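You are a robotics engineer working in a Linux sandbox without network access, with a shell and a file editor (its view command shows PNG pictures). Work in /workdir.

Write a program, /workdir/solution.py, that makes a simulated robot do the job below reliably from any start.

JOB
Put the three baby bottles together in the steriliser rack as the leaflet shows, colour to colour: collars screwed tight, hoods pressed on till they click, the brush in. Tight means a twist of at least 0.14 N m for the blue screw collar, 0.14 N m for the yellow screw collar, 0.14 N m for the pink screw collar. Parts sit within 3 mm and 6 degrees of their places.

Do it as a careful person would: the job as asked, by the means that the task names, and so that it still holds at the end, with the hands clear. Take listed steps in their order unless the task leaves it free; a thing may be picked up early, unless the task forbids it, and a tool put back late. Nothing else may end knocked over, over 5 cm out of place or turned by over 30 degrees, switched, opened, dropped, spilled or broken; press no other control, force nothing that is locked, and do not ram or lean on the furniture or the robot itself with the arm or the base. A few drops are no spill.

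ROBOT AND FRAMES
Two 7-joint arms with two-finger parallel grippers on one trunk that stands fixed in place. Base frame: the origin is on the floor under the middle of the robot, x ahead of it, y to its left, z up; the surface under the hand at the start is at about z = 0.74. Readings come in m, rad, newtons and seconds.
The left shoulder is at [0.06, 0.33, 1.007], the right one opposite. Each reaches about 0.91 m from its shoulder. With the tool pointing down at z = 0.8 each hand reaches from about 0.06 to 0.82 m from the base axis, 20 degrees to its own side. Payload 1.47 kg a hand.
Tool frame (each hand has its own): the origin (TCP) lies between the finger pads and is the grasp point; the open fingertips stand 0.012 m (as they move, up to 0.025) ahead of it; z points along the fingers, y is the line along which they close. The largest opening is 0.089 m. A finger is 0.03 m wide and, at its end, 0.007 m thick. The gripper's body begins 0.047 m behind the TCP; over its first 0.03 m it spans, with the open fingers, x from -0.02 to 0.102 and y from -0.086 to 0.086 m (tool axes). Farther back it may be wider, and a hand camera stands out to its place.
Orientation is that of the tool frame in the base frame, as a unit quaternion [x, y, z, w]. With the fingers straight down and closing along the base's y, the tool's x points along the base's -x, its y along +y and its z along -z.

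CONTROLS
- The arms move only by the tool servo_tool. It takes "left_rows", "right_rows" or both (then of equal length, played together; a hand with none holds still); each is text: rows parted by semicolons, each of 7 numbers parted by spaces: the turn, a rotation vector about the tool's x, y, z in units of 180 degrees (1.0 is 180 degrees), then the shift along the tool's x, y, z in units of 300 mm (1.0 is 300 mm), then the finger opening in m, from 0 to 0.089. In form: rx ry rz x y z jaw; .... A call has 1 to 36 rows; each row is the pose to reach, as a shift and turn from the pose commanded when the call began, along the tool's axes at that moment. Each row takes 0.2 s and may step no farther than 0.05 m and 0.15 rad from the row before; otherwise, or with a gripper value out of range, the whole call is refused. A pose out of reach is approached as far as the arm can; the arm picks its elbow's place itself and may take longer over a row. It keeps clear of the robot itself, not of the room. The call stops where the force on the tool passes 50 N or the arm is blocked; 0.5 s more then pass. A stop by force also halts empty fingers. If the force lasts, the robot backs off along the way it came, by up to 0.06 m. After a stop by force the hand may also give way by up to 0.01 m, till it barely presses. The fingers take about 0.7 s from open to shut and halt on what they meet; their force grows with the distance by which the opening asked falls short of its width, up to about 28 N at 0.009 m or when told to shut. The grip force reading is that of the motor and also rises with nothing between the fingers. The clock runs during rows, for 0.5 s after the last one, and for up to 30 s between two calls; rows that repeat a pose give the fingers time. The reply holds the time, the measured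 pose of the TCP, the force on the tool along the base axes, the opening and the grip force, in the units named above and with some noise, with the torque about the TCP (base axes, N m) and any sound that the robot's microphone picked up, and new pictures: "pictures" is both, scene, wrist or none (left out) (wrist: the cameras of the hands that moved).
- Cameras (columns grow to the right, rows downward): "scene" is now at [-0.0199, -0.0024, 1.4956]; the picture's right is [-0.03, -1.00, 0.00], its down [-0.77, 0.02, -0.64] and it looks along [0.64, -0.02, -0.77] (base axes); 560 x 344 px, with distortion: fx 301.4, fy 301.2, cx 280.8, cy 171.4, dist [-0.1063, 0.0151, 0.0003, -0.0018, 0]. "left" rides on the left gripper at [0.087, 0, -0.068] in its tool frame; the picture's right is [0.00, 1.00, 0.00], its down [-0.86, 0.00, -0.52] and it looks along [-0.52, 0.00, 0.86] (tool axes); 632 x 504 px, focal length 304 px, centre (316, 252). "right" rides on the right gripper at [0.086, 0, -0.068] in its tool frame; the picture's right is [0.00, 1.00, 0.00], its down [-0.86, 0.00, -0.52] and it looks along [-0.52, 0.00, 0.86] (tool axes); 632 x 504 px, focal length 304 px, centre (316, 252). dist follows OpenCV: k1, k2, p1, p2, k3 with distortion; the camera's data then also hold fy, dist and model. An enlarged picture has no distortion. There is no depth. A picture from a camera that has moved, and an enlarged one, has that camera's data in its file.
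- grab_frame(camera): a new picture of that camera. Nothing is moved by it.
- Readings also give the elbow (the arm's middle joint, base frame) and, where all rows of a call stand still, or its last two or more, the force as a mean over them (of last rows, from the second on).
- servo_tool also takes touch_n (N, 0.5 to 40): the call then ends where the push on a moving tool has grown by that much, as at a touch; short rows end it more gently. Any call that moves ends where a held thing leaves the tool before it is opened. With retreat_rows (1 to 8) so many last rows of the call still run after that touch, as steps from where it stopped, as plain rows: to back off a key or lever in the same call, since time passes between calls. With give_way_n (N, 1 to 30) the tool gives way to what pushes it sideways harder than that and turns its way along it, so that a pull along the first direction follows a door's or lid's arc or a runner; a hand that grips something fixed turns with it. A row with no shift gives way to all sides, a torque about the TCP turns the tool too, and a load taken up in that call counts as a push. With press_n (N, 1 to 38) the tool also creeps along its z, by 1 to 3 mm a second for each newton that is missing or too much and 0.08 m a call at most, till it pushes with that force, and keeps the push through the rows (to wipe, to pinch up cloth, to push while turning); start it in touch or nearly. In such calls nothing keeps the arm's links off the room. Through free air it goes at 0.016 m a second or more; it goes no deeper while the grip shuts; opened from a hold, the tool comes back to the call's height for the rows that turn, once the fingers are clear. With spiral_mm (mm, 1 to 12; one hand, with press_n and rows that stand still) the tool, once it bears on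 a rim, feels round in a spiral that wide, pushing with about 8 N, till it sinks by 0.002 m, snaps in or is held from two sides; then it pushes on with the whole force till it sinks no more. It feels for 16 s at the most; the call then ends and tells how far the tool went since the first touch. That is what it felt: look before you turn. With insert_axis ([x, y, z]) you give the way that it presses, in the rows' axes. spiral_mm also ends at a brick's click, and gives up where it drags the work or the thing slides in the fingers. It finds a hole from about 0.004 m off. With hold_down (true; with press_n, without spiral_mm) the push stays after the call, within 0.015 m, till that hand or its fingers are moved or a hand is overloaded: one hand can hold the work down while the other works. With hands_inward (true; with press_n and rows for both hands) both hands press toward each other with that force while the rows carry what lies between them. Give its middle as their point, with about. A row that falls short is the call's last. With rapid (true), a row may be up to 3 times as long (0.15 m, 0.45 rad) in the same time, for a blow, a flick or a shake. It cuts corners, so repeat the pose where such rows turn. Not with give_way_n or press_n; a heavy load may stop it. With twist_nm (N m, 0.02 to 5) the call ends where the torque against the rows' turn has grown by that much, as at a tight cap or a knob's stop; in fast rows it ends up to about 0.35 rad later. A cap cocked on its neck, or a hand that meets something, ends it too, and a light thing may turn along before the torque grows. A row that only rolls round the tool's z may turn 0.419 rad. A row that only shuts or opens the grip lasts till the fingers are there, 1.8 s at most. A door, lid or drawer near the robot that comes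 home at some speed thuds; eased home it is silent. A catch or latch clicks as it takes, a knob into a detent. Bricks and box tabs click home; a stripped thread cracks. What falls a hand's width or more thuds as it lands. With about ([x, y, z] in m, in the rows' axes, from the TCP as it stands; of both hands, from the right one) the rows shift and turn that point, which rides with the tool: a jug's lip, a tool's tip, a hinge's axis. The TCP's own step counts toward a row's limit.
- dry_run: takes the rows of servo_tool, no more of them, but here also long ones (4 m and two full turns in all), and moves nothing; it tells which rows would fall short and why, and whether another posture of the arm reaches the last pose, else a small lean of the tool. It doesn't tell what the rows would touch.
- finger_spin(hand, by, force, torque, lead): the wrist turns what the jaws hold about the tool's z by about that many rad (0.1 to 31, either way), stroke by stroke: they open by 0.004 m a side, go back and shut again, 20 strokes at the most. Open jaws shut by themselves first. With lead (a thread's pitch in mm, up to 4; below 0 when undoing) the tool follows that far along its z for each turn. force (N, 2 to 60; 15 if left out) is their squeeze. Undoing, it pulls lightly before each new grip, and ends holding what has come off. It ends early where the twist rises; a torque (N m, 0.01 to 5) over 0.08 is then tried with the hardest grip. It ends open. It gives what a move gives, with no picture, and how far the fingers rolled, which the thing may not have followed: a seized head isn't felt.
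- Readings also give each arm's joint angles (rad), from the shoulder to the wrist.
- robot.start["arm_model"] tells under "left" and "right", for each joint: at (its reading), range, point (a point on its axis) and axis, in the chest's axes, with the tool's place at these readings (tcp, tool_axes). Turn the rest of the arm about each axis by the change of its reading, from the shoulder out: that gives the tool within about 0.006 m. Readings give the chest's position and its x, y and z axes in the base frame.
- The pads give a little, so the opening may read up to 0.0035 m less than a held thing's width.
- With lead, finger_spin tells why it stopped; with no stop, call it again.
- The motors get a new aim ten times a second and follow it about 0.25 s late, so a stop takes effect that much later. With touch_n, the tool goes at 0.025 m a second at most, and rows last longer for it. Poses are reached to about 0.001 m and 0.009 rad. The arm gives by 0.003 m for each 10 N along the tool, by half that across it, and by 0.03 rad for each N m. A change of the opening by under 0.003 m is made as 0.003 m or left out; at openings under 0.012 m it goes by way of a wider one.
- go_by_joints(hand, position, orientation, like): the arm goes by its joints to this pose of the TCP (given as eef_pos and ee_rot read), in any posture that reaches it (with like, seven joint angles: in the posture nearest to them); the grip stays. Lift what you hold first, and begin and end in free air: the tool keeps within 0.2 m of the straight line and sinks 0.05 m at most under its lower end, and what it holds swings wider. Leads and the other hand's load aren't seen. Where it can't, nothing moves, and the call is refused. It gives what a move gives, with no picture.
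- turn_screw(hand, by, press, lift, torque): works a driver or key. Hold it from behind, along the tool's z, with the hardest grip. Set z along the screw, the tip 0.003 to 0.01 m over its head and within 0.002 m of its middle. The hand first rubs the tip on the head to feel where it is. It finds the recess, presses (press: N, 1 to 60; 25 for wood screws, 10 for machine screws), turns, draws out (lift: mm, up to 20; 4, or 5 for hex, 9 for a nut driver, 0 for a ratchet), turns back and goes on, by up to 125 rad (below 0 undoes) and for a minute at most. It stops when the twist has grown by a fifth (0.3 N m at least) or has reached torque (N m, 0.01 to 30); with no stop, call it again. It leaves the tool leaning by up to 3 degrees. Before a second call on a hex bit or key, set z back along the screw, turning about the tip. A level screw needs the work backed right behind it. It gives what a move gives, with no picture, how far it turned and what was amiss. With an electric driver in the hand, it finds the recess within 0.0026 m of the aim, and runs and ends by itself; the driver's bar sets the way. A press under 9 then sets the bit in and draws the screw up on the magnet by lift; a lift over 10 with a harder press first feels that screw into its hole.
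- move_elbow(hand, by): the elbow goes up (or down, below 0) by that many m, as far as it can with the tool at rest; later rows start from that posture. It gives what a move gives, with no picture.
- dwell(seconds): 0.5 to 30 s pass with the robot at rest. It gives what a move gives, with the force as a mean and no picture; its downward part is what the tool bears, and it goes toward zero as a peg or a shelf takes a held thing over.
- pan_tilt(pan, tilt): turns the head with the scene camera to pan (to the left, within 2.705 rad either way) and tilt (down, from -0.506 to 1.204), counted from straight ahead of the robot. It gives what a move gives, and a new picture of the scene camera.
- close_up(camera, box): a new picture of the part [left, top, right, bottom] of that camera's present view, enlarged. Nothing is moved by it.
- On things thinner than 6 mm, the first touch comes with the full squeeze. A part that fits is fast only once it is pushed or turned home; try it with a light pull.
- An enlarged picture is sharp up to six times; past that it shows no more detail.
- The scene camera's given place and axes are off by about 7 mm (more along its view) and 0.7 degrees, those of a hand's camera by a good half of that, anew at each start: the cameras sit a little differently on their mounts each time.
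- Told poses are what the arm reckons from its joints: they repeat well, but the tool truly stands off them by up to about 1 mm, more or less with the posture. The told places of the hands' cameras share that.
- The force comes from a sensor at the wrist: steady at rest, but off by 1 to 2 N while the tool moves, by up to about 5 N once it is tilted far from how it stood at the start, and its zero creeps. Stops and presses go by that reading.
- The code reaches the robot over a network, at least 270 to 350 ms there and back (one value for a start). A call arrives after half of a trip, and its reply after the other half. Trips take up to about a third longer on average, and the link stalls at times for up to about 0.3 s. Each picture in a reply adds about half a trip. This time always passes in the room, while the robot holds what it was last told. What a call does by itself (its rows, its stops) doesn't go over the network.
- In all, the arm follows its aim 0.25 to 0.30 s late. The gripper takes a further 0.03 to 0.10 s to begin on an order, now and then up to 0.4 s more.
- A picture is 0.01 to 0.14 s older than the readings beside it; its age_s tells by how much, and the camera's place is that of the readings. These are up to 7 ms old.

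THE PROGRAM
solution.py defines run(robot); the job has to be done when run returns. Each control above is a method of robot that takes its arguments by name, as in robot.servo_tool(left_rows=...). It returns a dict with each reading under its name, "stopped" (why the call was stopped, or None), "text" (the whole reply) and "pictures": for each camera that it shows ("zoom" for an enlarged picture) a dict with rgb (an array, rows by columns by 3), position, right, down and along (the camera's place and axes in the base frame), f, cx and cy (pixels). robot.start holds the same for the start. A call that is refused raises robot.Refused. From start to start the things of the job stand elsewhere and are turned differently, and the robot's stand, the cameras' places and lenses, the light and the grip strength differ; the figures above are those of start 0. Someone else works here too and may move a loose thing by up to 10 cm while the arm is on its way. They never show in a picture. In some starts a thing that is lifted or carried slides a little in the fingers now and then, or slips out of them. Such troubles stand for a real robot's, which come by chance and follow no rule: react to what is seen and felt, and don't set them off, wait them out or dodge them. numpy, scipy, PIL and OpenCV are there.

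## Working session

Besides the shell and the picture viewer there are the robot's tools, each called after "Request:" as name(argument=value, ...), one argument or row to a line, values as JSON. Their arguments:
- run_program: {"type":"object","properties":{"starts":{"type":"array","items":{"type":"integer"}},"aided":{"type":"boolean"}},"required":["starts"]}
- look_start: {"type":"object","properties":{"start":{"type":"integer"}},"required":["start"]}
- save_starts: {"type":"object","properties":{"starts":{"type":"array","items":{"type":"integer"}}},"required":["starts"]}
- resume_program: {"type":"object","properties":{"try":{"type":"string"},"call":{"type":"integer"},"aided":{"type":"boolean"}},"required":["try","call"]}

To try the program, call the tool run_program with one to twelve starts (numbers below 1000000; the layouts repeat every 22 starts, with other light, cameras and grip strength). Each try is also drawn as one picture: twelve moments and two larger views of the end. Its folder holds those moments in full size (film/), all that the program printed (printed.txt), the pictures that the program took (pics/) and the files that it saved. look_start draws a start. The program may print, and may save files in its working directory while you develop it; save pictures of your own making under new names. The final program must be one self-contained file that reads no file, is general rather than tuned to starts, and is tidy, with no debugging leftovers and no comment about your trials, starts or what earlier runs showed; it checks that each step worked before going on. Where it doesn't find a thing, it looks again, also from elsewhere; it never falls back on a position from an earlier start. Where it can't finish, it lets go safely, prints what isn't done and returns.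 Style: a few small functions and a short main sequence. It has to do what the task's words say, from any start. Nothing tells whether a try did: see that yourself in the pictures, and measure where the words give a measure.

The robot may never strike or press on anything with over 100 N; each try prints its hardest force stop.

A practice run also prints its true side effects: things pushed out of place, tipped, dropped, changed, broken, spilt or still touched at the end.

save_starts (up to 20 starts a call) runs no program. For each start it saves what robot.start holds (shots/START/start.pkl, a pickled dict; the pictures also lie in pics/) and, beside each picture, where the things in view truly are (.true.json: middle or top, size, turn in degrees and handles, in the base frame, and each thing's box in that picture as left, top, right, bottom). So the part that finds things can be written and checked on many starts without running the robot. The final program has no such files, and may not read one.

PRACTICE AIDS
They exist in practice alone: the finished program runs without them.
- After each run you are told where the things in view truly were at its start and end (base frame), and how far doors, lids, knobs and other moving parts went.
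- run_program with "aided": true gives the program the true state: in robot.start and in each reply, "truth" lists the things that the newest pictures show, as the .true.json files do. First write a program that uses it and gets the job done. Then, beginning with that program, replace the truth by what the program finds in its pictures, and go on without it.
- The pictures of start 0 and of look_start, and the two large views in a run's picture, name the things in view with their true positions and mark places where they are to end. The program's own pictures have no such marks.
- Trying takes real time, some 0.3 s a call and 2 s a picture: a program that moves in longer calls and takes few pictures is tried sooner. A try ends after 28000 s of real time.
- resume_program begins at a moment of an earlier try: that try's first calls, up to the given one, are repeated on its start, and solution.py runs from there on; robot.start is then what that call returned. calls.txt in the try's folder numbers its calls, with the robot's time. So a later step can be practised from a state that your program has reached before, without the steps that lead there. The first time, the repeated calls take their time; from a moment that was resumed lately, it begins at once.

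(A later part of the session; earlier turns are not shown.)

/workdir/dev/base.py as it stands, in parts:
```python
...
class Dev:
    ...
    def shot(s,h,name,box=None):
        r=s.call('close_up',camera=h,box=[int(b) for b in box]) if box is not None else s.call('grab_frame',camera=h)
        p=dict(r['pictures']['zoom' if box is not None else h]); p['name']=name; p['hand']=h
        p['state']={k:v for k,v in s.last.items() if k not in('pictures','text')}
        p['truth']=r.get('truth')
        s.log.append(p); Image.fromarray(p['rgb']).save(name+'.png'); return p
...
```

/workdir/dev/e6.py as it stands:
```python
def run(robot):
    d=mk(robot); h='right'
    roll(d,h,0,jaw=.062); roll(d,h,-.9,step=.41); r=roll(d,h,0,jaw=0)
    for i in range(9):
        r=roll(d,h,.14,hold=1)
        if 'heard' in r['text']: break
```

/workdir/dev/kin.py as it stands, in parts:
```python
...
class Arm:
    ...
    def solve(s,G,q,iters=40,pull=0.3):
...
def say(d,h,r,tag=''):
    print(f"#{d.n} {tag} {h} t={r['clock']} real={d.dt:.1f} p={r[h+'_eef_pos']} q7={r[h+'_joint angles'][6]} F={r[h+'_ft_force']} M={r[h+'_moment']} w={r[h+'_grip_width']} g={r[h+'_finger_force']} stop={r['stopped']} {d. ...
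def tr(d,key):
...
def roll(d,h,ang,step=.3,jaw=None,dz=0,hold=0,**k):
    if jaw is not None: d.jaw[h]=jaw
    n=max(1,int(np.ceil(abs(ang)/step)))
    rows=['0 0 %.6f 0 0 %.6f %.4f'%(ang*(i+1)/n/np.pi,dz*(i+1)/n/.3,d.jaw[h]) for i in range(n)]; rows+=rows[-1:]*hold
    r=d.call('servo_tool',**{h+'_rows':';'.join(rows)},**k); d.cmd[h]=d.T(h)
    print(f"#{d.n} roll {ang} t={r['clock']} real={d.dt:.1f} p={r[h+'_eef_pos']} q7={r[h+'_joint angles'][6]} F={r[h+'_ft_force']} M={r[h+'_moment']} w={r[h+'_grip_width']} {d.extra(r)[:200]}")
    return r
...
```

View /workdir/v.png

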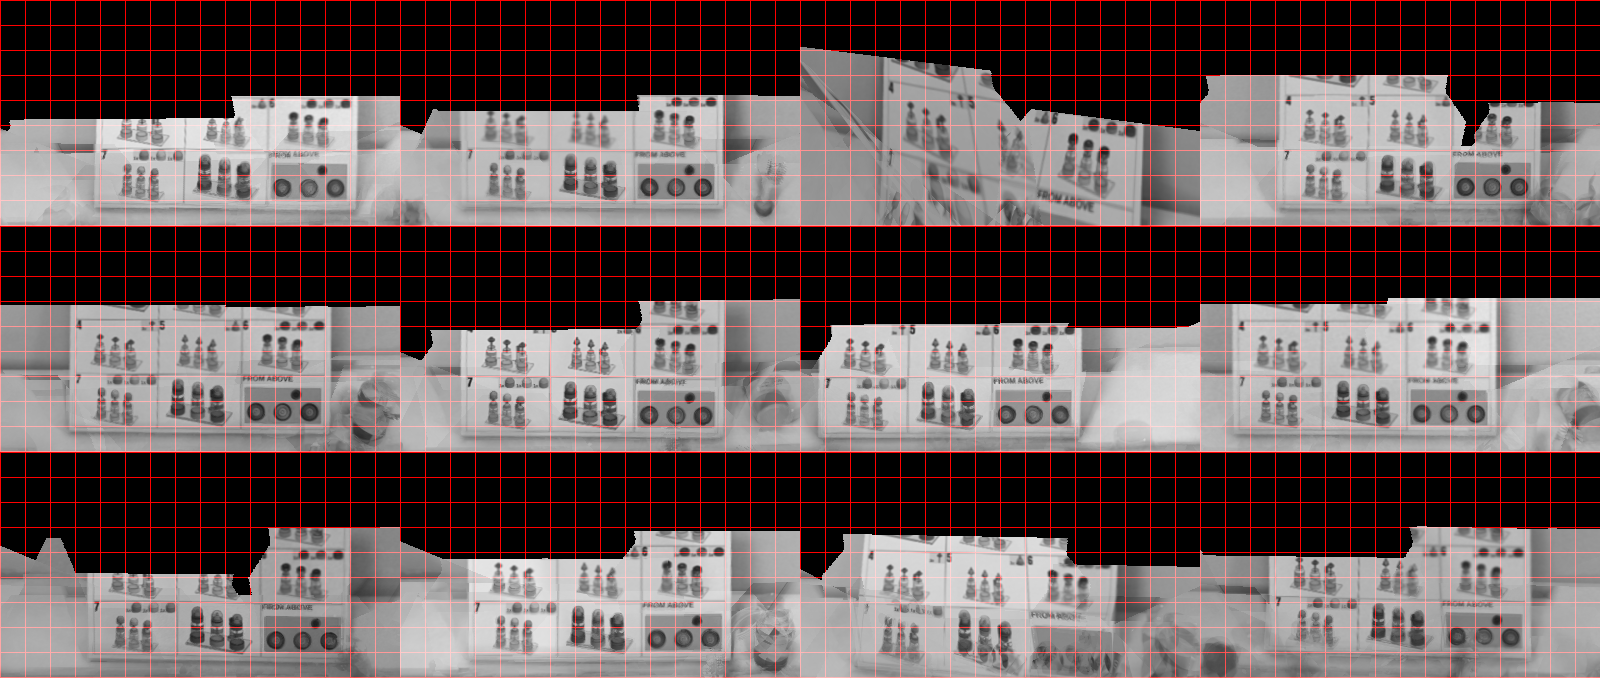

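```bash
mkdir -p /workdir/src; cd /workdir/src
cat > a_base.py <<'E'
"""Puts three baby bottles together in the steriliser rack, in the order of the leaflet.

The hand cameras find every part by fitting its outline. Each part is taken with a grasp that clears its
neighbours and lets it be set down upright, is measured again in the fingers, and is twisted gently into place.
Lengths are in metres and angles in radians unless noted; a pose is a 4 x 4 matrix in the base frame.
"""
import itertools
from collections import namedtuple

import cv2
import numpy as np
from scipy.optimize import least_squares
from scipy.spatial.transform import Rotation

# ---------------------------------------------------------------- geometry

X, Y, UP = np.eye(3)
inv, norm = np.linalg.inv, np.linalg.norm


def frame(R=np.eye(3), p=(0, 0, 0)):
    T = np.eye(4)
    T[:3, :3], T[:3, 3] = R, p
    return T


def turn(rotvec):
    return Rotation.from_rotvec(rotvec).as_matrix()


def rotvec(T):
    return Rotation.from_matrix(T[..., :3, :3]).as_rotvec()


def carry(T, points):
    return np.asarray(points) @ T[:3, :3].T + T[:3, 3]


def moved(T, shift):
    return frame(T[:3, :3], T[:3, 3] + shift)


def spun(T, angle):
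    """The pose turned about its own z."""
    return T @ frame(turn(UP * angle))


def stance(p, tilt=0., heading=0.):
    """A pose at p whose z leans from the vertical by tilt, toward heading."""
    return frame(turn(UP * heading) @ turn(Y * tilt), p)


def lean(T):
    return np.arccos(np.clip(T[..., 2, 2], -1, 1))


def corners(boxes):
    return np.array([corner for box in boxes for corner in itertools.product(*box.T)])


def wireframe(boxes, step=.006):
    """Points along the edges of boxes, each given as its low and its high corner."""
    lines = [np.linspace(a, b, int(norm(b - a) / step) + 2)
             for box in boxes for a, b in itertools.combinations(corners([box]), 2) if (a != b).sum() == 1]
    return np.vstack(lines)


# ---------------------------------------------------------------- the things

class Shape:
    """A solid of revolution about z, from its outline as (height, radius) in mm.

    A third number marks the stretch that starts there as clear or white, and so not to be seen by its colour.
    """

    def __init__(self, *outline):
        profile, coloured = [], []
        for a, b in zip(outline, outline[1:]):
            n = int(np.hypot(b[0] - a[0], b[1] - a[1]) / 7) + 1
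            profile += list(np.linspace(a[:2], b[:2], n, endpoint=False))
            coloured += [len(a) == 2] * n
        profile = np.array(profile + [outline[-1][:2]]) / 1000
        angles = np.arange(40) * np.pi / 20
        self.coloured = np.array(coloured)
        self.height, self.radius = profile.max(0)
        self.mesh = self.revolve(profile, angles)
        self.faces = self.revolve((profile[1:] + profile[:-1]) / 2, angles + np.pi / 40)
        self.normals = self.revolve(np.diff(profile, axis=0)[:, ::-1] * [-1, 1], angles + np.pi / 40)
        self.points = self.mesh[:, ::2].reshape(-1, 3)

    @staticmethod
    def revolve(profile, angles):
        z, r = profile[:, :1], profile[:, 1:]
        return np.stack([r * np.cos(angles), r * np.sin(angles), z + 0 * angles], -1)


SHAPES = {
    'brush': Shape((0, 0), (0, 14), (16, 14), (25, 8, 0), (76, 8, 0), (76, 11, 0), (112, 11, 0), (112, 0)),
    'bottle': Shape((0, 0, 0), (0, 26, 0), (5, 27.6), (30.7, 27.6, 0), (66.7, 27.6), (86.2, 27.6, 0), (96, 20, 0),
                    (112, 20, 0), (112, 17)),
    'vent': Shape((0, 0), (0, 2.5), (3, 4), (46, 4), (55, 17), (58.5, 17), (58.5, 20.3), (62.3, 20.3), (62.3, 8.8),
                  (73.5, 8.8), (75, 7.3), (75, 0)),
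    'teat': Shape((0, 0), (0, 19), (1.5, 20), (4, 19), (4, 14.8), (14.4, 14.8), (19.4, 14.2), (24.9, 10.7), (29.5, 5.7),
                  (39.5, 5.7), (42, 3), (42, 0)),
    'collar': Shape((0, 21.2), (0, 26.2), (21, 26.4), (23, 25), (23, 21.5), (29, 21.5), (29, 15.3), (21, 15.3),
                    (21, 21.2), (0, 21.2)),
    'hood': Shape((0, 0), (0, 24.5), (25, 24.5), (39.7, 18.4), (43, 9), (43, 0)),
    'ring': Shape((0, 28.3), (0, 32), (28, 32), (28, 28.3), (0, 28.3)),
    'socket': Shape((0, 18), (18, 18), (18, 15)),
    'peg': Shape((0, 9), (45, 9), (45, 0)),
}
# For each kind: the height of the middle of its colour, and the tilts in degrees at which it comes to rest.
RESTS = {'brush': (.01, (0, 88)), 'bottle': (.018, (0, 90, 180)), 'vent': (.058, (0, 74, 165)),
         'teat': (.013, (0, 25, 111)), 'collar': (.014, (0, 25, 90, 180)), 'hood': (.019, (0, 25, 90, 180)),
         'ring': (.014, (0,))}
# Lowest and highest hue in degrees, and least saturation.
HUES = {'pink': (-38, 2, .25), 'orange': (25, 39.5, .36), 'yellow': (39.5, 60, .38), 'green': (115, 168, .1),
        'teal': (160, 192, .36), 'blue': (198, 230, .32)}
TABLE, BOARD_TOP, RACK_TOP = .74, .752, .76

# ---------------------------------------------------------------- the gripper

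CAMERA = frame(np.array([[0, 1, 0], [-.8555, 0, -.5178], [-.5178, 0, .8555]]).T, [.0865, 0, -.068])
LENS = frame(turn([-.0025, -.0008, .0012]), [.00012, .00005, -.00085])
FINGER_EDGES = np.array([[10, 0, 10.53, -10, 0, 10.53], [-14.22, -.12, 5, -14.22, -.12, -18], [16, 6.72, 7, 16, 6.72, 0],
                         [9, 12.89, -3, 9, 12.89, -18], [14, 6, 11.41, 14, 2.5, 11.41]]) / 1000
WIDE = .089


def fingertip(width):
    """How far the fingertips stand ahead of the TCP at this opening."""
    return np.sqrt(.055 ** 2 - (width / 2 - .009) ** 2) - .03


def gripper_boxes(width, slack=0.):
    """The gripper as boxes in the tool frame, the camera last; slack adds what the fingers sweep as they close."""
    tip, inner, outer = fingertip(width), width / 2, width / 2 + slack
    knuckle = .049 + .037 * (2 * outer / WIDE) ** .8
    finger = np.array([[-.016, inner, tip - .042, .016, outer + .007, tip],
                       [-.009, inner, tip - .042, .009, outer + .013, tip - .008],
                       [-.017, max(0, inner - .008), -.05, .017, outer + .019, tip - .038],
                       [-.009, inner, -.085, .009, knuckle, tip - .05]])
    body = [[-.024, -.052, -.08, .024, .052, -.047], [-.037, -.052, -.19, .037, .052, -.08],
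            [-.056, -.018, -.12, 0, .018, -.08], [.03, -.008, -.125, .075, .008, -.088],
            [.069, -.015, -.103, .109, .015, -.061]]
    return np.vstack([finger, finger[:, [0, 4, 2, 3, 1, 5]] * [1, -1, 1, 1, -1, 1], body]).reshape(-1, 2, 3)


E
cat > b_see.py <<'E'
# ---------------------------------------------------------------- seeing

def sample(image, pixels):
    u = (pixels - .5).astype(np.float32)
    return cv2.remap(image, u[..., 0], u[..., 1], cv2.INTER_LINEAR, borderMode=cv2.BORDER_CONSTANT)


def peak(gain, offsets):
    """Where the gain peaks along each line, to a fraction of a pixel."""
    near = np.abs(offsets - offsets[gain.argmax(1), None]) < 1.6
    weight = np.maximum(gain - gain.max(1, keepdims=True) / 2, 0) * near + 1e-9
    return (weight * offsets).sum(1) / weight.sum(1)


def white_balance(rgb):
    """Gains that turn the commonest light colour, the table's, to grey."""
    pixels = rgb[::4, ::4].reshape(-1, 3) + 1.
    pixels = pixels[(pixels.min(1) > 70) & (pixels.max(1) < 250)]
    tints, tint = np.log(pixels[:, ::2] / pixels[:, 1:2]), np.array([.03, -.06])
    for radius in (.25, .12, .06, .04):
        near = np.abs(tints - tint).max(1) < radius
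        tint = np.median(tints[near], 0) if near.any() else tint
    return np.exp(-np.array([tint[0], 0, tint[1]], np.float32))


def find_mount(picture, width):
    """The camera's true place on the gripper, from the outline of the open fingers in its picture."""
    def pixel(points, error):
        q = (points - CAMERA[:3, 3] - error[:3]) @ CAMERA[:3, :3] @ turn(error[3:])
        return q[..., :2] / q[..., 2:] * picture['f'] + [picture['cx'], picture['cy']]

    points = np.linspace(FINGER_EDGES[:, :3], FINGER_EDGES[:, 3:], 12).reshape(-1, 3) + Y * width / 2
    along = points + np.tile(FINGER_EDGES[:, 3:] - FINGER_EDGES[:, :3], (12, 1)) * .01
    inside = 0 * points + [.003, width / 2 + .005, -.006]
    points, along, inside = (np.vstack([a, a * [1, -1, 1]]) for a in (points, along, inside))
    error, grey = np.zeros(6), picture['rgb'].max(2).astype(np.float32)
    u = pixel(points, error)
    n = (pixel(along, error) - u)[:, ::-1] * [1, -1]
    n *= (np.sign(((u - pixel(inside, error)) * n).sum(1)) / norm(n, axis=1))[:, None]
    shifts = np.array(list(itertools.product(np.linspace(-.011, .011, 23), repeat=3)))
    dark, u = cv2.GaussianBlur(np.clip(grey, 35, 75), (0, 0), 2), pixel(points - shifts[:, None], error)
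    error[:3] = shifts[(sample(dark, u + 3 * n) - sample(dark, u - 3 * n)).mean(1).argmax()]
    for reach in (6, 4, 4):
        u, offsets = pixel(points, error), np.arange(-reach, reach + .01, .25)
        lines = sample(grey, u[:, None] + n[:, None] * offsets[:, None])
        rise = np.maximum(lines[:, 6:] - lines[:, :-6], 0) * (lines[:, :-6] < 70)
        edge, found = u + n * peak(rise, offsets[3:-3])[:, None], rise.max(1) > 15
        error = least_squares(lambda e: np.r_[((pixel(points, e) - edge) * n).sum(1) * found / .4, e / .004],
                              error, loss='soft_l1', x_scale=.001).x
    return frame(CAMERA[:3, :3] @ turn(error[3:]), CAMERA[:3, 3] + error[:3]) @ LENS


class View:
    """A picture of a hand camera with its colour masks; screens are (pose, boxes) that hide what lies behind them."""

    def __init__(self, picture, tcp, width, mount, gains):
        axes = np.array([picture['right'], picture['down'], picture['along']]).T
        self.tool = frame(Rotation.from_matrix(axes @ CAMERA[:3, :3].T).as_matrix(), tcp)
        self.axes, self.eye = (self.tool @ mount)[:3, :3], (self.tool @ mount)[:3, 3]
        self.focal, self.centre = picture['f'], np.array([picture['cx'], picture['cy']])
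        self.size = np.array(picture['rgb'].shape[1::-1])
        self.screens = [(self.tool, gripper_boxes(width)[:-2])]
        self.rgb = cv2.GaussianBlur(picture['rgb'].astype(np.float32), (0, 0), .7) * gains / 255
        hue, saturation, value = cv2.split(cv2.cvtColor(self.rgb, cv2.COLOR_RGB2HSV))
        hue, saturation = (hue + 60) % 360 - 60, saturation * (saturation * value > .05)
        self.masks = {colour: ((hue > low) & (hue <= high) & (saturation > least)) * np.uint8(255)
                      for colour, (low, high, least) in HUES.items()}
        self.open = np.full(hue.shape, 255, np.uint8)
        for box in self.screens[0][1]:
            hull = cv2.convexHull(self.pixel(carry(self.tool, corners([box]))).astype(np.int32))
            cv2.fillConvexPoly(self.open, hull, 0)

    def pixel(self, points):
        q = (points - self.eye) @ self.axes
        return q[..., :2] / np.maximum(q[..., 2:], .008) * self.focal + self.centre

    def shows(self, points):
        """Which of the points lie in the picture and before every screen."""
        u = self.pixel(points)
        shown = ((u > 5) & (u < self.size - 5)).all(1)
        for pose, boxes in self.screens:
            eye = carry(inv(pose), self.eye)
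            cuts = (boxes - eye) / (carry(inv(pose), points) - eye + 1e-12)[:, None, None]
            enter, leave = cuts.min(2).max(2), cuts.max(2).min(2)
            shown &= ~((enter < leave) & (leave > 0) & (enter < .98)).any(1)
        return shown


def outline(shape, pose, view):
    """The outline of the shape's coloured surface in a view: points, outward normals and lengths in pixels."""
    mesh = carry(pose, shape.mesh)
    u = view.pixel(mesh)
    low, high = (np.clip(c, 0, view.size).astype(int) for c in (u.min((0, 1)) - 4, u.max((0, 1)) + 5))
    front = (((carry(inv(pose), view.eye) - shape.faces) * shape.normals).sum(-1) > 0) & shape.coloured[:, None]
    if (high - low).min() < 6 or not front.any():
        return np.zeros((0, 3)), np.zeros((0, 2)), np.zeros(0)
    drawn, a = np.zeros((high - low)[::-1], np.uint8), ((u - low - .5) * 16).astype(np.int32)
    b = np.roll(a, -1, 1)
    for quad in np.stack([a[:-1], b[:-1], b[1:], a[1:]], 2)[front]:
        cv2.fillConvexPoly(drawn, quad, 255, cv2.LINE_8, 4)
    rims, flanks = np.diff(front, axis=0, prepend=False, append=False), front != np.roll(front, 1, 1)
    starts, ends = np.vstack([mesh[rims], mesh[:-1][flanks]]), np.vstack([np.roll(mesh, -1, 1)[rims], mesh[1:][flanks]])
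    points, n = (starts + ends) / 2, (view.pixel(ends) - view.pixel(starts))[:, ::-1] * [1, -1]
    length = norm(n, axis=1) + 1e-9
    n /= length[:, None]
    side = sample(drawn, view.pixel(points)[:, None] - low + n[:, None] * [[-1.8], [1.8]]) @ [1., -1.]
    keep = (np.abs(side) > 180) & (length > .3) & view.shows(points)
    return points[keep], n[keep] * np.sign(side[keep, None]), length[keep]


Edges = namedtuple('Edges', 'view points normals length miss found scale')


def edges(shape, colour, pose, views, reach):
    """For each view, how far outside the drawn outline the edge of the colour lies (miss), searched within reach."""
    for view in views:
        points, n, length = outline(shape, pose, view)
        if len(points):
            scale = view.focal / ((points.mean(0) - view.eye) @ view.axes[:, 2])
            span = np.clip(reach * scale, 3, 40)
            offsets = np.arange(-span - 2, span + 2.01, .5)
            lines = view.pixel(points)[:, None] + n[:, None] * offsets[:, None]
            mask, rgb, offsets = sample(view.masks[colour], lines) / 255, sample(view.rgb, lines), offsets[4:-4]
            gain = norm(rgb[:, 5:-3] - rgb[:, 3:-5], axis=2) * np.maximum(mask[:, :-8] - mask[:, 8:], 0)
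            gain /= 1 + (offsets / span) ** 2
            yield Edges(view, points, n, length / scale, (peak(gain, offsets) + .28) / scale, gain.max(1) > .012, scale)


FREE = (.01, .01, .01, .3, .3)
STANDING = (.003, .003, .0003, .002, .002)
COARSE, FINE = (.01, .007, .004), (.005, .003, .002, .0015)


def fit(shape, colour, pose, views, doubt=FREE, reaches=FINE):
    """The pose moved so that its outline meets the colour's edges; doubt: its spread along x, y, z and about x, y."""
    prior, total = np.diag(1 / np.square(doubt)), np.zeros(5)
    for reach in reaches:
        middle, axes, rows = carry(pose, UP * shape.height / 2), (pose[:3, :3] / norm(pose[:3, :3], axis=0)).T, []
        for e in edges(shape, colour, pose, views, reach):
            steps = np.stack([a + 0 * e.points for a in axes] + [np.cross(a, e.points - middle) for a in axes[:2]])
            slopes = ((e.view.pixel(e.points + steps * 1e-4) - e.view.pixel(e.points)) * e.normals).sum(-1) / 1e-4
            rows.append(np.c_[slopes.T / e.scale, e.miss, e.length * e.found / .004, 0 * e.miss + max(.0003, .5 / e.scale)])
        if not rows:
            break
        rows, step = np.vstack(rows), np.zeros(5)
        slopes, (miss, weight, noise) = rows[:, :5], rows[:, 5:].T
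        for share in (1, .5, .25):
            w = weight / noise ** 2 / (1 + ((miss - slopes @ step) / np.maximum(noise, reach * share)) ** 2) ** 2
            step = np.linalg.solve(slopes.T * w @ slopes + prior, slopes.T * w @ miss - prior @ total)
        total += step
        pose = frame(turn(step[3:] @ axes[:2]), middle + step[:3] @ axes) @ moved(pose, -middle)
    return pose


def agreement(shape, colour, pose, views):
    """The share of the outline in sight that lies on an edge of the colour."""
    hit = seen = 0.
    for e in edges(shape, colour, pose, views, .002):
        seen += e.length.sum()
        hit += (e.length * e.found / (1 + (e.miss / max(1 / e.scale, .0007)) ** 4)).sum()
    return hit / (seen + .02)


def votes(views, colour, points):
    """For each point of a grid, the share of the views open to it that show the colour there."""
    hits, seen = 0., 0.
    for view in views:
        u = view.pixel(points)
        hits, seen = hits + sample(view.masks[colour] & view.open, u) / 255, seen + sample(view.open, u) / 255
    return hits / (seen + .5)


def level_grid(z, step):
    x, y = np.meshgrid(np.arange(.2, 1.05, step), np.arange(-.7, .8, step), indexing='ij')
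    return np.stack([x, y, z + 0 * x], -1).astype(np.float32)


def spots(views, colour):
    """Places near the table where most views show the colour, the clearest first."""
    share = np.max([cv2.GaussianBlur(votes(views, colour, level_grid(z, .004)), (0, 0), 1.8)
                    for z in np.arange(TABLE + .008, TABLE + .08, .01)], 0)
    tops = (share > .45) & (share == cv2.dilate(share, np.ones((9, 9), np.uint8)))
    return level_grid(0, .004)[tops][np.argsort(-share[tops])]


E
cat > py <<'E'
#!/bin/bash
cd /workdir; cat src/[a-d]_*.py src/dbg.py - > /tmp/run_$$.py; python3 /tmp/run_$$.py; rm /tmp/run_$$.py
E
chmod +x py
cat > dbg.py <<'E'
import json,pickle,time
from PIL import Image
np.set_printoptions(precision=4, suppress=True, linewidth=200)
def start(s): return pickle.load(open(f'/workdir/shots/{s}/start.pkl','rb'))
def calib(st): return {h:(find_mount(st['pictures'][h],st[h+'_grip_width']),white_balance(st['pictures'][h]['rgb'])) for h in('left','right')}
def load_log(run):
    st=start(run.split('start')[1]); C=calib(st); V={}
    for p in pickle.load(open(f'/workdir/runs/{run}/log.pkl','rb')):
        h=p['hand']; s=p['state']
        if h!='scene': V[p['name']]=View(p,s[h+'_eef_pos'],s[h+'_grip_width'],*C[h]); V[p['name']].state=s
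    for h in C: V['s'+h[0]]=View(st['pictures'][h],st[h+'_eef_pos'],st[h+'_grip_width'],*C[h])
    return V
def truth(s):
    th={}
    for c in ('scene','left','right'):
        for t in json.load(open(f'/workdir/shots/{s%22}/pics/000_{c}.true.json'))['things']: th[(t['name'],tuple(t['centre']))]=t
    return list(th.values())
KIND={'bottle':'bottle','collar':'collar','hood':'hood','tube':'vent','teat':'teat','brush':'brush','rack':'rack'}
def kc(t):
    w=t['name'].split(); k=KIND.get(w[-1],'other')
    return k,(w[0] if k in('bottle','collar','hood') else 'orange' if k=='teat' else 'teal')
def draw(view,items,k=1,gamma=0.8,crop=None):
    im=(255*np.clip(view.rgb,0,1)**gamma).astype(np.uint8); im=cv2.resize(im,None,fx=k,fy=k,interpolation=cv2.INTER_CUBIC)
    for shape,colour,T in items:
        for e in edges(shape,colour,T,[view],.002):
            for u,f,m in zip(view.pixel(e.points),e.found,e.miss): cv2.circle(im,tuple(((u*k-.5)*16).astype(int)),16,(255,255,255) if f and abs(m)<max(1/e.scale,.0007) else (255,0,0),-1,cv2.LINE_AA,4)
    if crop:
        shape,_,T=items[0]; c=(view.pixel(carry(T,UP*shape.height/2))*k).astype(int); im=np.pad(im,((crop,crop),(crop,crop),(0,0))); c=np.clip(c,0,view.size*k); im=im[c[1]:c[1]+2*crop,c[0]:c[0]+2*crop]
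    return im
def sheet(ims,cols,name='/workdir/v.png',scale=1):
    h=max(i.shape[0] for i in ims); w=max(i.shape[1] for i in ims); M=np.zeros((h*((len(ims)+cols-1)//cols),w*cols,3),np.uint8)
    for k,i in enumerate(ims): M[h*(k//cols):h*(k//cols)+i.shape[0],w*(k%cols):w*(k%cols)+i.shape[1]]=i
    if scale!=1: M=cv2.resize(M,None,fx=scale,fy=scale,interpolation=cv2.INTER_AREA)
    Image.fromarray(M).save(name)
SURVEYS=[0,1,2,3,5,10,12,13,15,18,19,21]
E
./py <<'E'
import collections
R=collections.defaultdict(list)
for s in SURVEYS:
    V=list(load_log(f'008_start{s}').values())
    t0=time.time(); S={c:spots(V,c) for c in ('pink','yellow','blue','orange','teal')}; print(s,{c:len(v) for c,v in S.items()},round(time.time()-t0,1),end=' ')
    for t in truth(s):
        k,c=kc(t)
        if k=='rack': continue
        dist=norm(S[c][:,:2]-t['centre'][:2],axis=1).min()
        if dist>.012 and k!='vent' or dist>.03: print(k,c,t['tilt'],round(dist,3),end='; ')
        if t['tilt']: continue
        p=np.array([*t['centre'][:2],0.752 if t['foot_top_z'][0]>.75 else 0.74]); T=fit(SHAPES[k],c,stance(p),V)
        R[k].append([*(carry(T,UP*SHAPES[k].height/2)-p-UP*SHAPES[k].height/2)*1000,np.degrees(lean(T)),agreement(SHAPES[k],c,T,V)])
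    print()
for k,v in R.items(): print(k,len(v),np.mean(v,0),np.std(v,0),np.min(v,0)[-1])
E
```

```text
0 {'pink': 11, 'yellow': 10, 'blue': 8, 'orange': 1035, 'teal': 4} 1.1 bottle blue 90 0.024; bottle yellow 0 0.023; bottle pink 0 0.014; collar blue 0 0.015; collar yellow 20 0.013; collar pink 24 0.017; 
1 {'pink': 9, 'yellow': 7, 'blue': 6, 'orange': 1012, 'teal': 4} 1.1 bottle blue 0 0.024; collar blue 0 0.018; collar yellow 19 0.014; collar pink 0 0.018; 
2 {'pink': 8, 'yellow': 7, 'blue': 7, 'orange': 777, 'teal': 4} 1.2 bottle blue 0 0.015; bottle yellow 0 0.019; bottle pink 0 0.016; collar blue 22 0.018; collar yellow 0 0.019; collar pink 19 0.018; 
3 {'pink': 8, 'yellow': 7, 'blue': 7, 'orange': 748, 'teal': 4} 1.3 bottle blue 0 0.018; bottle yellow 0 0.264; bottle pink 0 0.024; collar blue 27 0.017; collar yellow 0 0.014; collar pink 0 0.018; 
5 {'pink': 7, 'yellow': 7, 'blue': 6, 'orange': 195, 'teal': 4} 1.3 bottle blue 0 0.019; bottle yellow 0 0.024; bottle pink 0 0.018; collar blue 0 0.017; collar yellow 21 0.019; collar pink 22 0.019; 
10 {'pink': 9, 'yellow': 9, 'blue': 7, 'orange': 873, 'teal': 4} 1.2 bottle blue 0 0.018; bottle yellow 0 0.018; bottle pink 90 0.025; collar blue 0 0.018; collar yellow 0 0.019; collar pink 0 0.02; 
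12 {'pink': 6, 'yellow': 7, 'blue': 7, 'orange': 137, 'teal': 4} 1.4 bottle blue 0 0.02; bottle yellow 0 0.017; collar blue 0 0.018; collar yellow 20 0.016; collar pink 26 0.016; 
13 {'pink': 8, 'yellow': 8, 'blue': 7, 'orange': 717, 'teal': 4} 1.4 bottle blue 0 0.021; bottle pink 90 0.027; collar blue 21 0.018; collar yellow 0 0.017; collar pink 0 0.016; 
15 {'pink': 8, 'yellow': 11, 'blue': 7, 'orange': 202, 'teal': 4} 1.5 bottle yellow 0 0.018; collar blue 0 0.02; collar yellow 18 0.015; collar pink 22 0.017; 
18 {'pink': 7, 'yellow': 8, 'blue': 6, 'orange': 433, 'teal': 4} 1.2 bottle blue 0 0.019; bottle yellow 90 0.017; bottle pink 0 0.016; collar blue 0 0.019; collar yellow 0 0.018; collar pink 0 0.014; 
19 {'pink': 7, 'yellow': 7, 'blue': 7, 'orange': 938, 'teal': 4} 1.2 bottle blue 0 0.019; collar blue 0 0.018; collar yellow 0 0.017; collar pink 20 0.018; 
21 {'pink': 7, 'yellow': 6, 'blue': 6, 'orange': 317, 'teal': 4} 1.4 bottle blue 0 0.019; bottle yellow 0 0.016; bottle pink 0 0.015; collar pink 0 0.013; 
teat 24 [-0.6352  0.1824  0.9949  1.4291  0.8006] [0.6499 0.6404 0.9741 0.8731 0.1063] 0.5638214531269695
bottle 32 [-0.3294  0.3791 -0.0479  0.2912  0.7483] [0.6735 0.8697 0.8253 0.1531 0.0958] 0.523440577890239
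vent 3 [0.3663 0.2251 0.5136 1.2843 0.7798] [0.2061 0.4114 0.4711 0.6617 0.0648] 0.6918472539703872
brush 12 [-0.2706  0.7952  1.3714  0.554   0.6627] [0.5826 1.0507 0.8018 0.2724 0.1096] 0.4779692695706487
collar 22 [-0.1274  0.2132  1.5184  1.1956  0.8063] [0.6311 0.595  0.6936 0.5047 0.0397] 0.7144546394537454
hood 29 [-0.5627  0.2372  1.1325  3.9941  0.7086] [0.8379 0.9344 1.1769 2.2833 0.0763] 0.5476713670485698
```

```bash
cd /workdir; ls; ls src dev runs | head -120; cat src/a_base.py
```

```text
dev
leaf.png
m0.png
m1.png
pics
runs
shots
solution.py
src
start0
v.png
v2.png
dev:
ba.py
base.py
dbg.py
e1.py
e2.py
e3.py
e4.py
e5.py
e6.py
fingfit.py
kin.py
mont.py
py
vis.py

runs:
003_start0
004_start0
005_start7
007_start0
007_start7
008_start0
008_start1
008_start10
008_start12
008_start13
008_start15
008_start18
008_start19
008_start2
008_start21
008_start3
008_start5
009_start7
010_start7
011_start7
012_start7
013_start7
014_start7
015_start7
016_start7
017_start7
018_start7
019_start7
020_start7
021_start7
022_start7
023_start7
024_start7
025_start7
026_start7

src:
a_base.py
b_see.py
dbg.py
py
"""Puts three baby bottles together in the steriliser rack, in the order of the leaflet.

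The hand cameras find every part by fitting its outline. Each part is taken with a grasp that clears its
neighbours and lets it be set down upright, is measured again in the fingers, and is twisted gently into place.
Lengths are in metres and angles in radians unless noted; a pose is a 4 x 4 matrix in the base frame.
"""
import itertools
from collections import namedtuple

import cv2
import numpy as np
from scipy.optimize import least_squares
from scipy.spatial.transform import Rotation

# ---------------------------------------------------------------- geometry

X, Y, UP = np.eye(3)
inv, norm = np.linalg.inv, np.linalg.norm


def frame(R=np.eye(3), p=(0, 0, 0)):
    T = np.eye(4)
    T[:3, :3], T[:3, 3] = R, p
    return T


def turn(rotvec):
    return Rotation.from_rotvec(rotvec).as_matrix()


def rotvec(T):
    return Rotation.from_matrix(T[..., :3, :3]).as_rotvec()


def carry(T, points):
    return np.asarray(points) @ T[:3, :3].T + T[:3, 3]


def moved(T, shift):
    return frame(T[:3, :3], T[:3, 3] + shift)


def spun(T, angle):
    """The pose turned about its own z."""
    return T @ frame(turn(UP * angle))


def stance(p, tilt=0., heading=0.):
    """A pose at p whose z leans from the vertical by tilt, toward heading."""
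    return frame(turn(UP * heading) @ turn(Y * tilt), p)


def lean(T):
    return np.arccos(np.clip(T[..., 2, 2], -1, 1))


def corners(boxes):
    return np.array([corner for box in boxes for corner in itertools.product(*box.T)])


def wireframe(boxes, step=.006):
    """Points along the edges of boxes, each given as its low and its high corner."""
    lines = [np.linspace(a, b, int(norm(b - a) / step) + 2)
             for box in boxes for a, b in itertools.combinations(corners([box]), 2) if (a != b).sum() == 1]
    return np.vstack(lines)


# ---------------------------------------------------------------- the things

class Shape:
    """A solid of revolution about z, from its outline as (height, radius) in mm.

    A third number marks the stretch that starts there as clear or white, and so not to be seen by its colour.
    """

    def __init__(self, *outline):
        profile, coloured = [], []
        for a, b in zip(outline, outline[1:]):
            n = int(np.hypot(b[0] - a[0], b[1] - a[1]) / 7) + 1
            profile += list(np.linspace(a[:2], b[:2], n, endpoint=False))
            coloured += [len(a) == 2] * n
        profile = np.array(profile + [outline[-1][:2]]) / 1000
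        angles = np.arange(40) * np.pi / 20
        self.coloured = np.array(coloured)
        self.height, self.radius = profile.max(0)
        self.mesh = self.revolve(profile, angles)
        self.faces = self.revolve((profile[1:] + profile[:-1]) / 2, angles + np.pi / 40)
        self.normals = self.revolve(np.diff(profile, axis=0)[:, ::-1] * [-1, 1], angles + np.pi / 40)
        self.points = self.mesh[:, ::2].reshape(-1, 3)

    @staticmethod
    def revolve(profile, angles):
        z, r = profile[:, :1], profile[:, 1:]
        return np.stack([r * np.cos(angles), r * np.sin(angles), z + 0 * angles], -1)


SHAPES = {
    'brush': Shape((0, 0), (0, 14), (16, 14), (25, 8, 0), (76, 8, 0), (76, 11, 0), (112, 11, 0), (112, 0)),
    'bottle': Shape((0, 0, 0), (0, 26, 0), (5, 27.6), (30.7, 27.6, 0), (66.7, 27.6), (86.2, 27.6, 0), (96, 20, 0),
                    (112, 20, 0), (112, 17)),
    'vent': Shape((0, 0), (0, 2.5), (3, 4), (46, 4), (55, 17), (58.5, 17), (58.5, 20.3), (62.3, 20.3), (62.3, 8.8),
                  (73.5, 8.8), (75, 7.3), (75, 0)),
    'teat': Shape((0, 0), (0, 19), (1.5, 20), (4, 19), (4, 14.8), (14.4, 14.8), (19.4, 14.2), (24.9, 10.7), (29.5, 5.7),
                  (39.5, 5.7), (42, 3), (42, 0)),
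    'collar': Shape((0, 21.2), (0, 26.2), (21, 26.4), (23, 25), (23, 21.5), (29, 21.5), (29, 15.3), (21, 15.3),
                    (21, 21.2), (0, 21.2)),
    'hood': Shape((0, 0), (0, 24.5), (25, 24.5), (39.7, 18.4), (43, 9), (43, 0)),
    'ring': Shape((0, 28.3), (0, 32), (28, 32), (28, 28.3), (0, 28.3)),
    'socket': Shape((0, 18), (18, 18), (18, 15)),
    'peg': Shape((0, 9), (45, 9), (45, 0)),
}
# For each kind: the height of the middle of its colour, and the tilts in degrees at which it comes to rest.
RESTS = {'brush': (.01, (0, 88)), 'bottle': (.018, (0, 90, 180)), 'vent': (.058, (0, 74, 165)),
         'teat': (.013, (0, 25, 111)), 'collar': (.014, (0, 25, 90, 180)), 'hood': (.019, (0, 25, 90, 180)),
         'ring': (.014, (0,))}
# Lowest and highest hue in degrees, and least saturation.
HUES = {'pink': (-38, 2, .25), 'orange': (25, 39.5, .36), 'yellow': (39.5, 60, .38), 'green': (115, 168, .1),
        'teal': (160, 192, .36), 'blue': (198, 230, .32)}
TABLE, BOARD_TOP, RACK_TOP = .74, .752, .76

# ---------------------------------------------------------------- the gripper

CAMERA = frame(np.array([[0, 1, 0], [-.8555, 0, -.5178], [-.5178, 0, .8555]]).T, [.0865, 0, -.068])
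LENS = frame(turn([-.0025, -.0008, .0012]), [.00012, .00005, -.00085])
FINGER_EDGES = np.array([[10, 0, 10.53, -10, 0, 10.53], [-14.22, -.12, 5, -14.22, -.12, -18], [16, 6.72, 7, 16, 6.72, 0],
                         [9, 12.89, -3, 9, 12.89, -18], [14, 6, 11.41, 14, 2.5, 11.41]]) / 1000
WIDE = .089


def fingertip(width):
    """How far the fingertips stand ahead of the TCP at this opening."""
    return np.sqrt(.055 ** 2 - (width / 2 - .009) ** 2) - .03


def gripper_boxes(width, slack=0.):
    """The gripper as boxes in the tool frame, the camera last; slack adds what the fingers sweep as they close."""
    tip, inner, outer = fingertip(width), width / 2, width / 2 + slack
    knuckle = .049 + .037 * (2 * outer / WIDE) ** .8
    finger = np.array([[-.016, inner, tip - .042, .016, outer + .007, tip],
                       [-.009, inner, tip - .042, .009, outer + .013, tip - .008],
                       [-.017, max(0, inner - .008), -.05, .017, outer + .019, tip - .038],
                       [-.009, inner, -.085, .009, knuckle, tip - .05]])
    body = [[-.024, -.052, -.08, .024, .052, -.047], [-.037, -.052, -.19, .037, .052, -.08],
            [-.056, -.018, -.12, 0, .018, -.08], [.03, -.008, -.125, .075, .008, -.088],
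            [.069, -.015, -.103, .109, .015, -.061]]
    return np.vstack([finger, finger[:, [0, 4, 2, 3, 1, 5]] * [1, -1, 1, 1, -1, 1], body]).reshape(-1, 2, 3)
```

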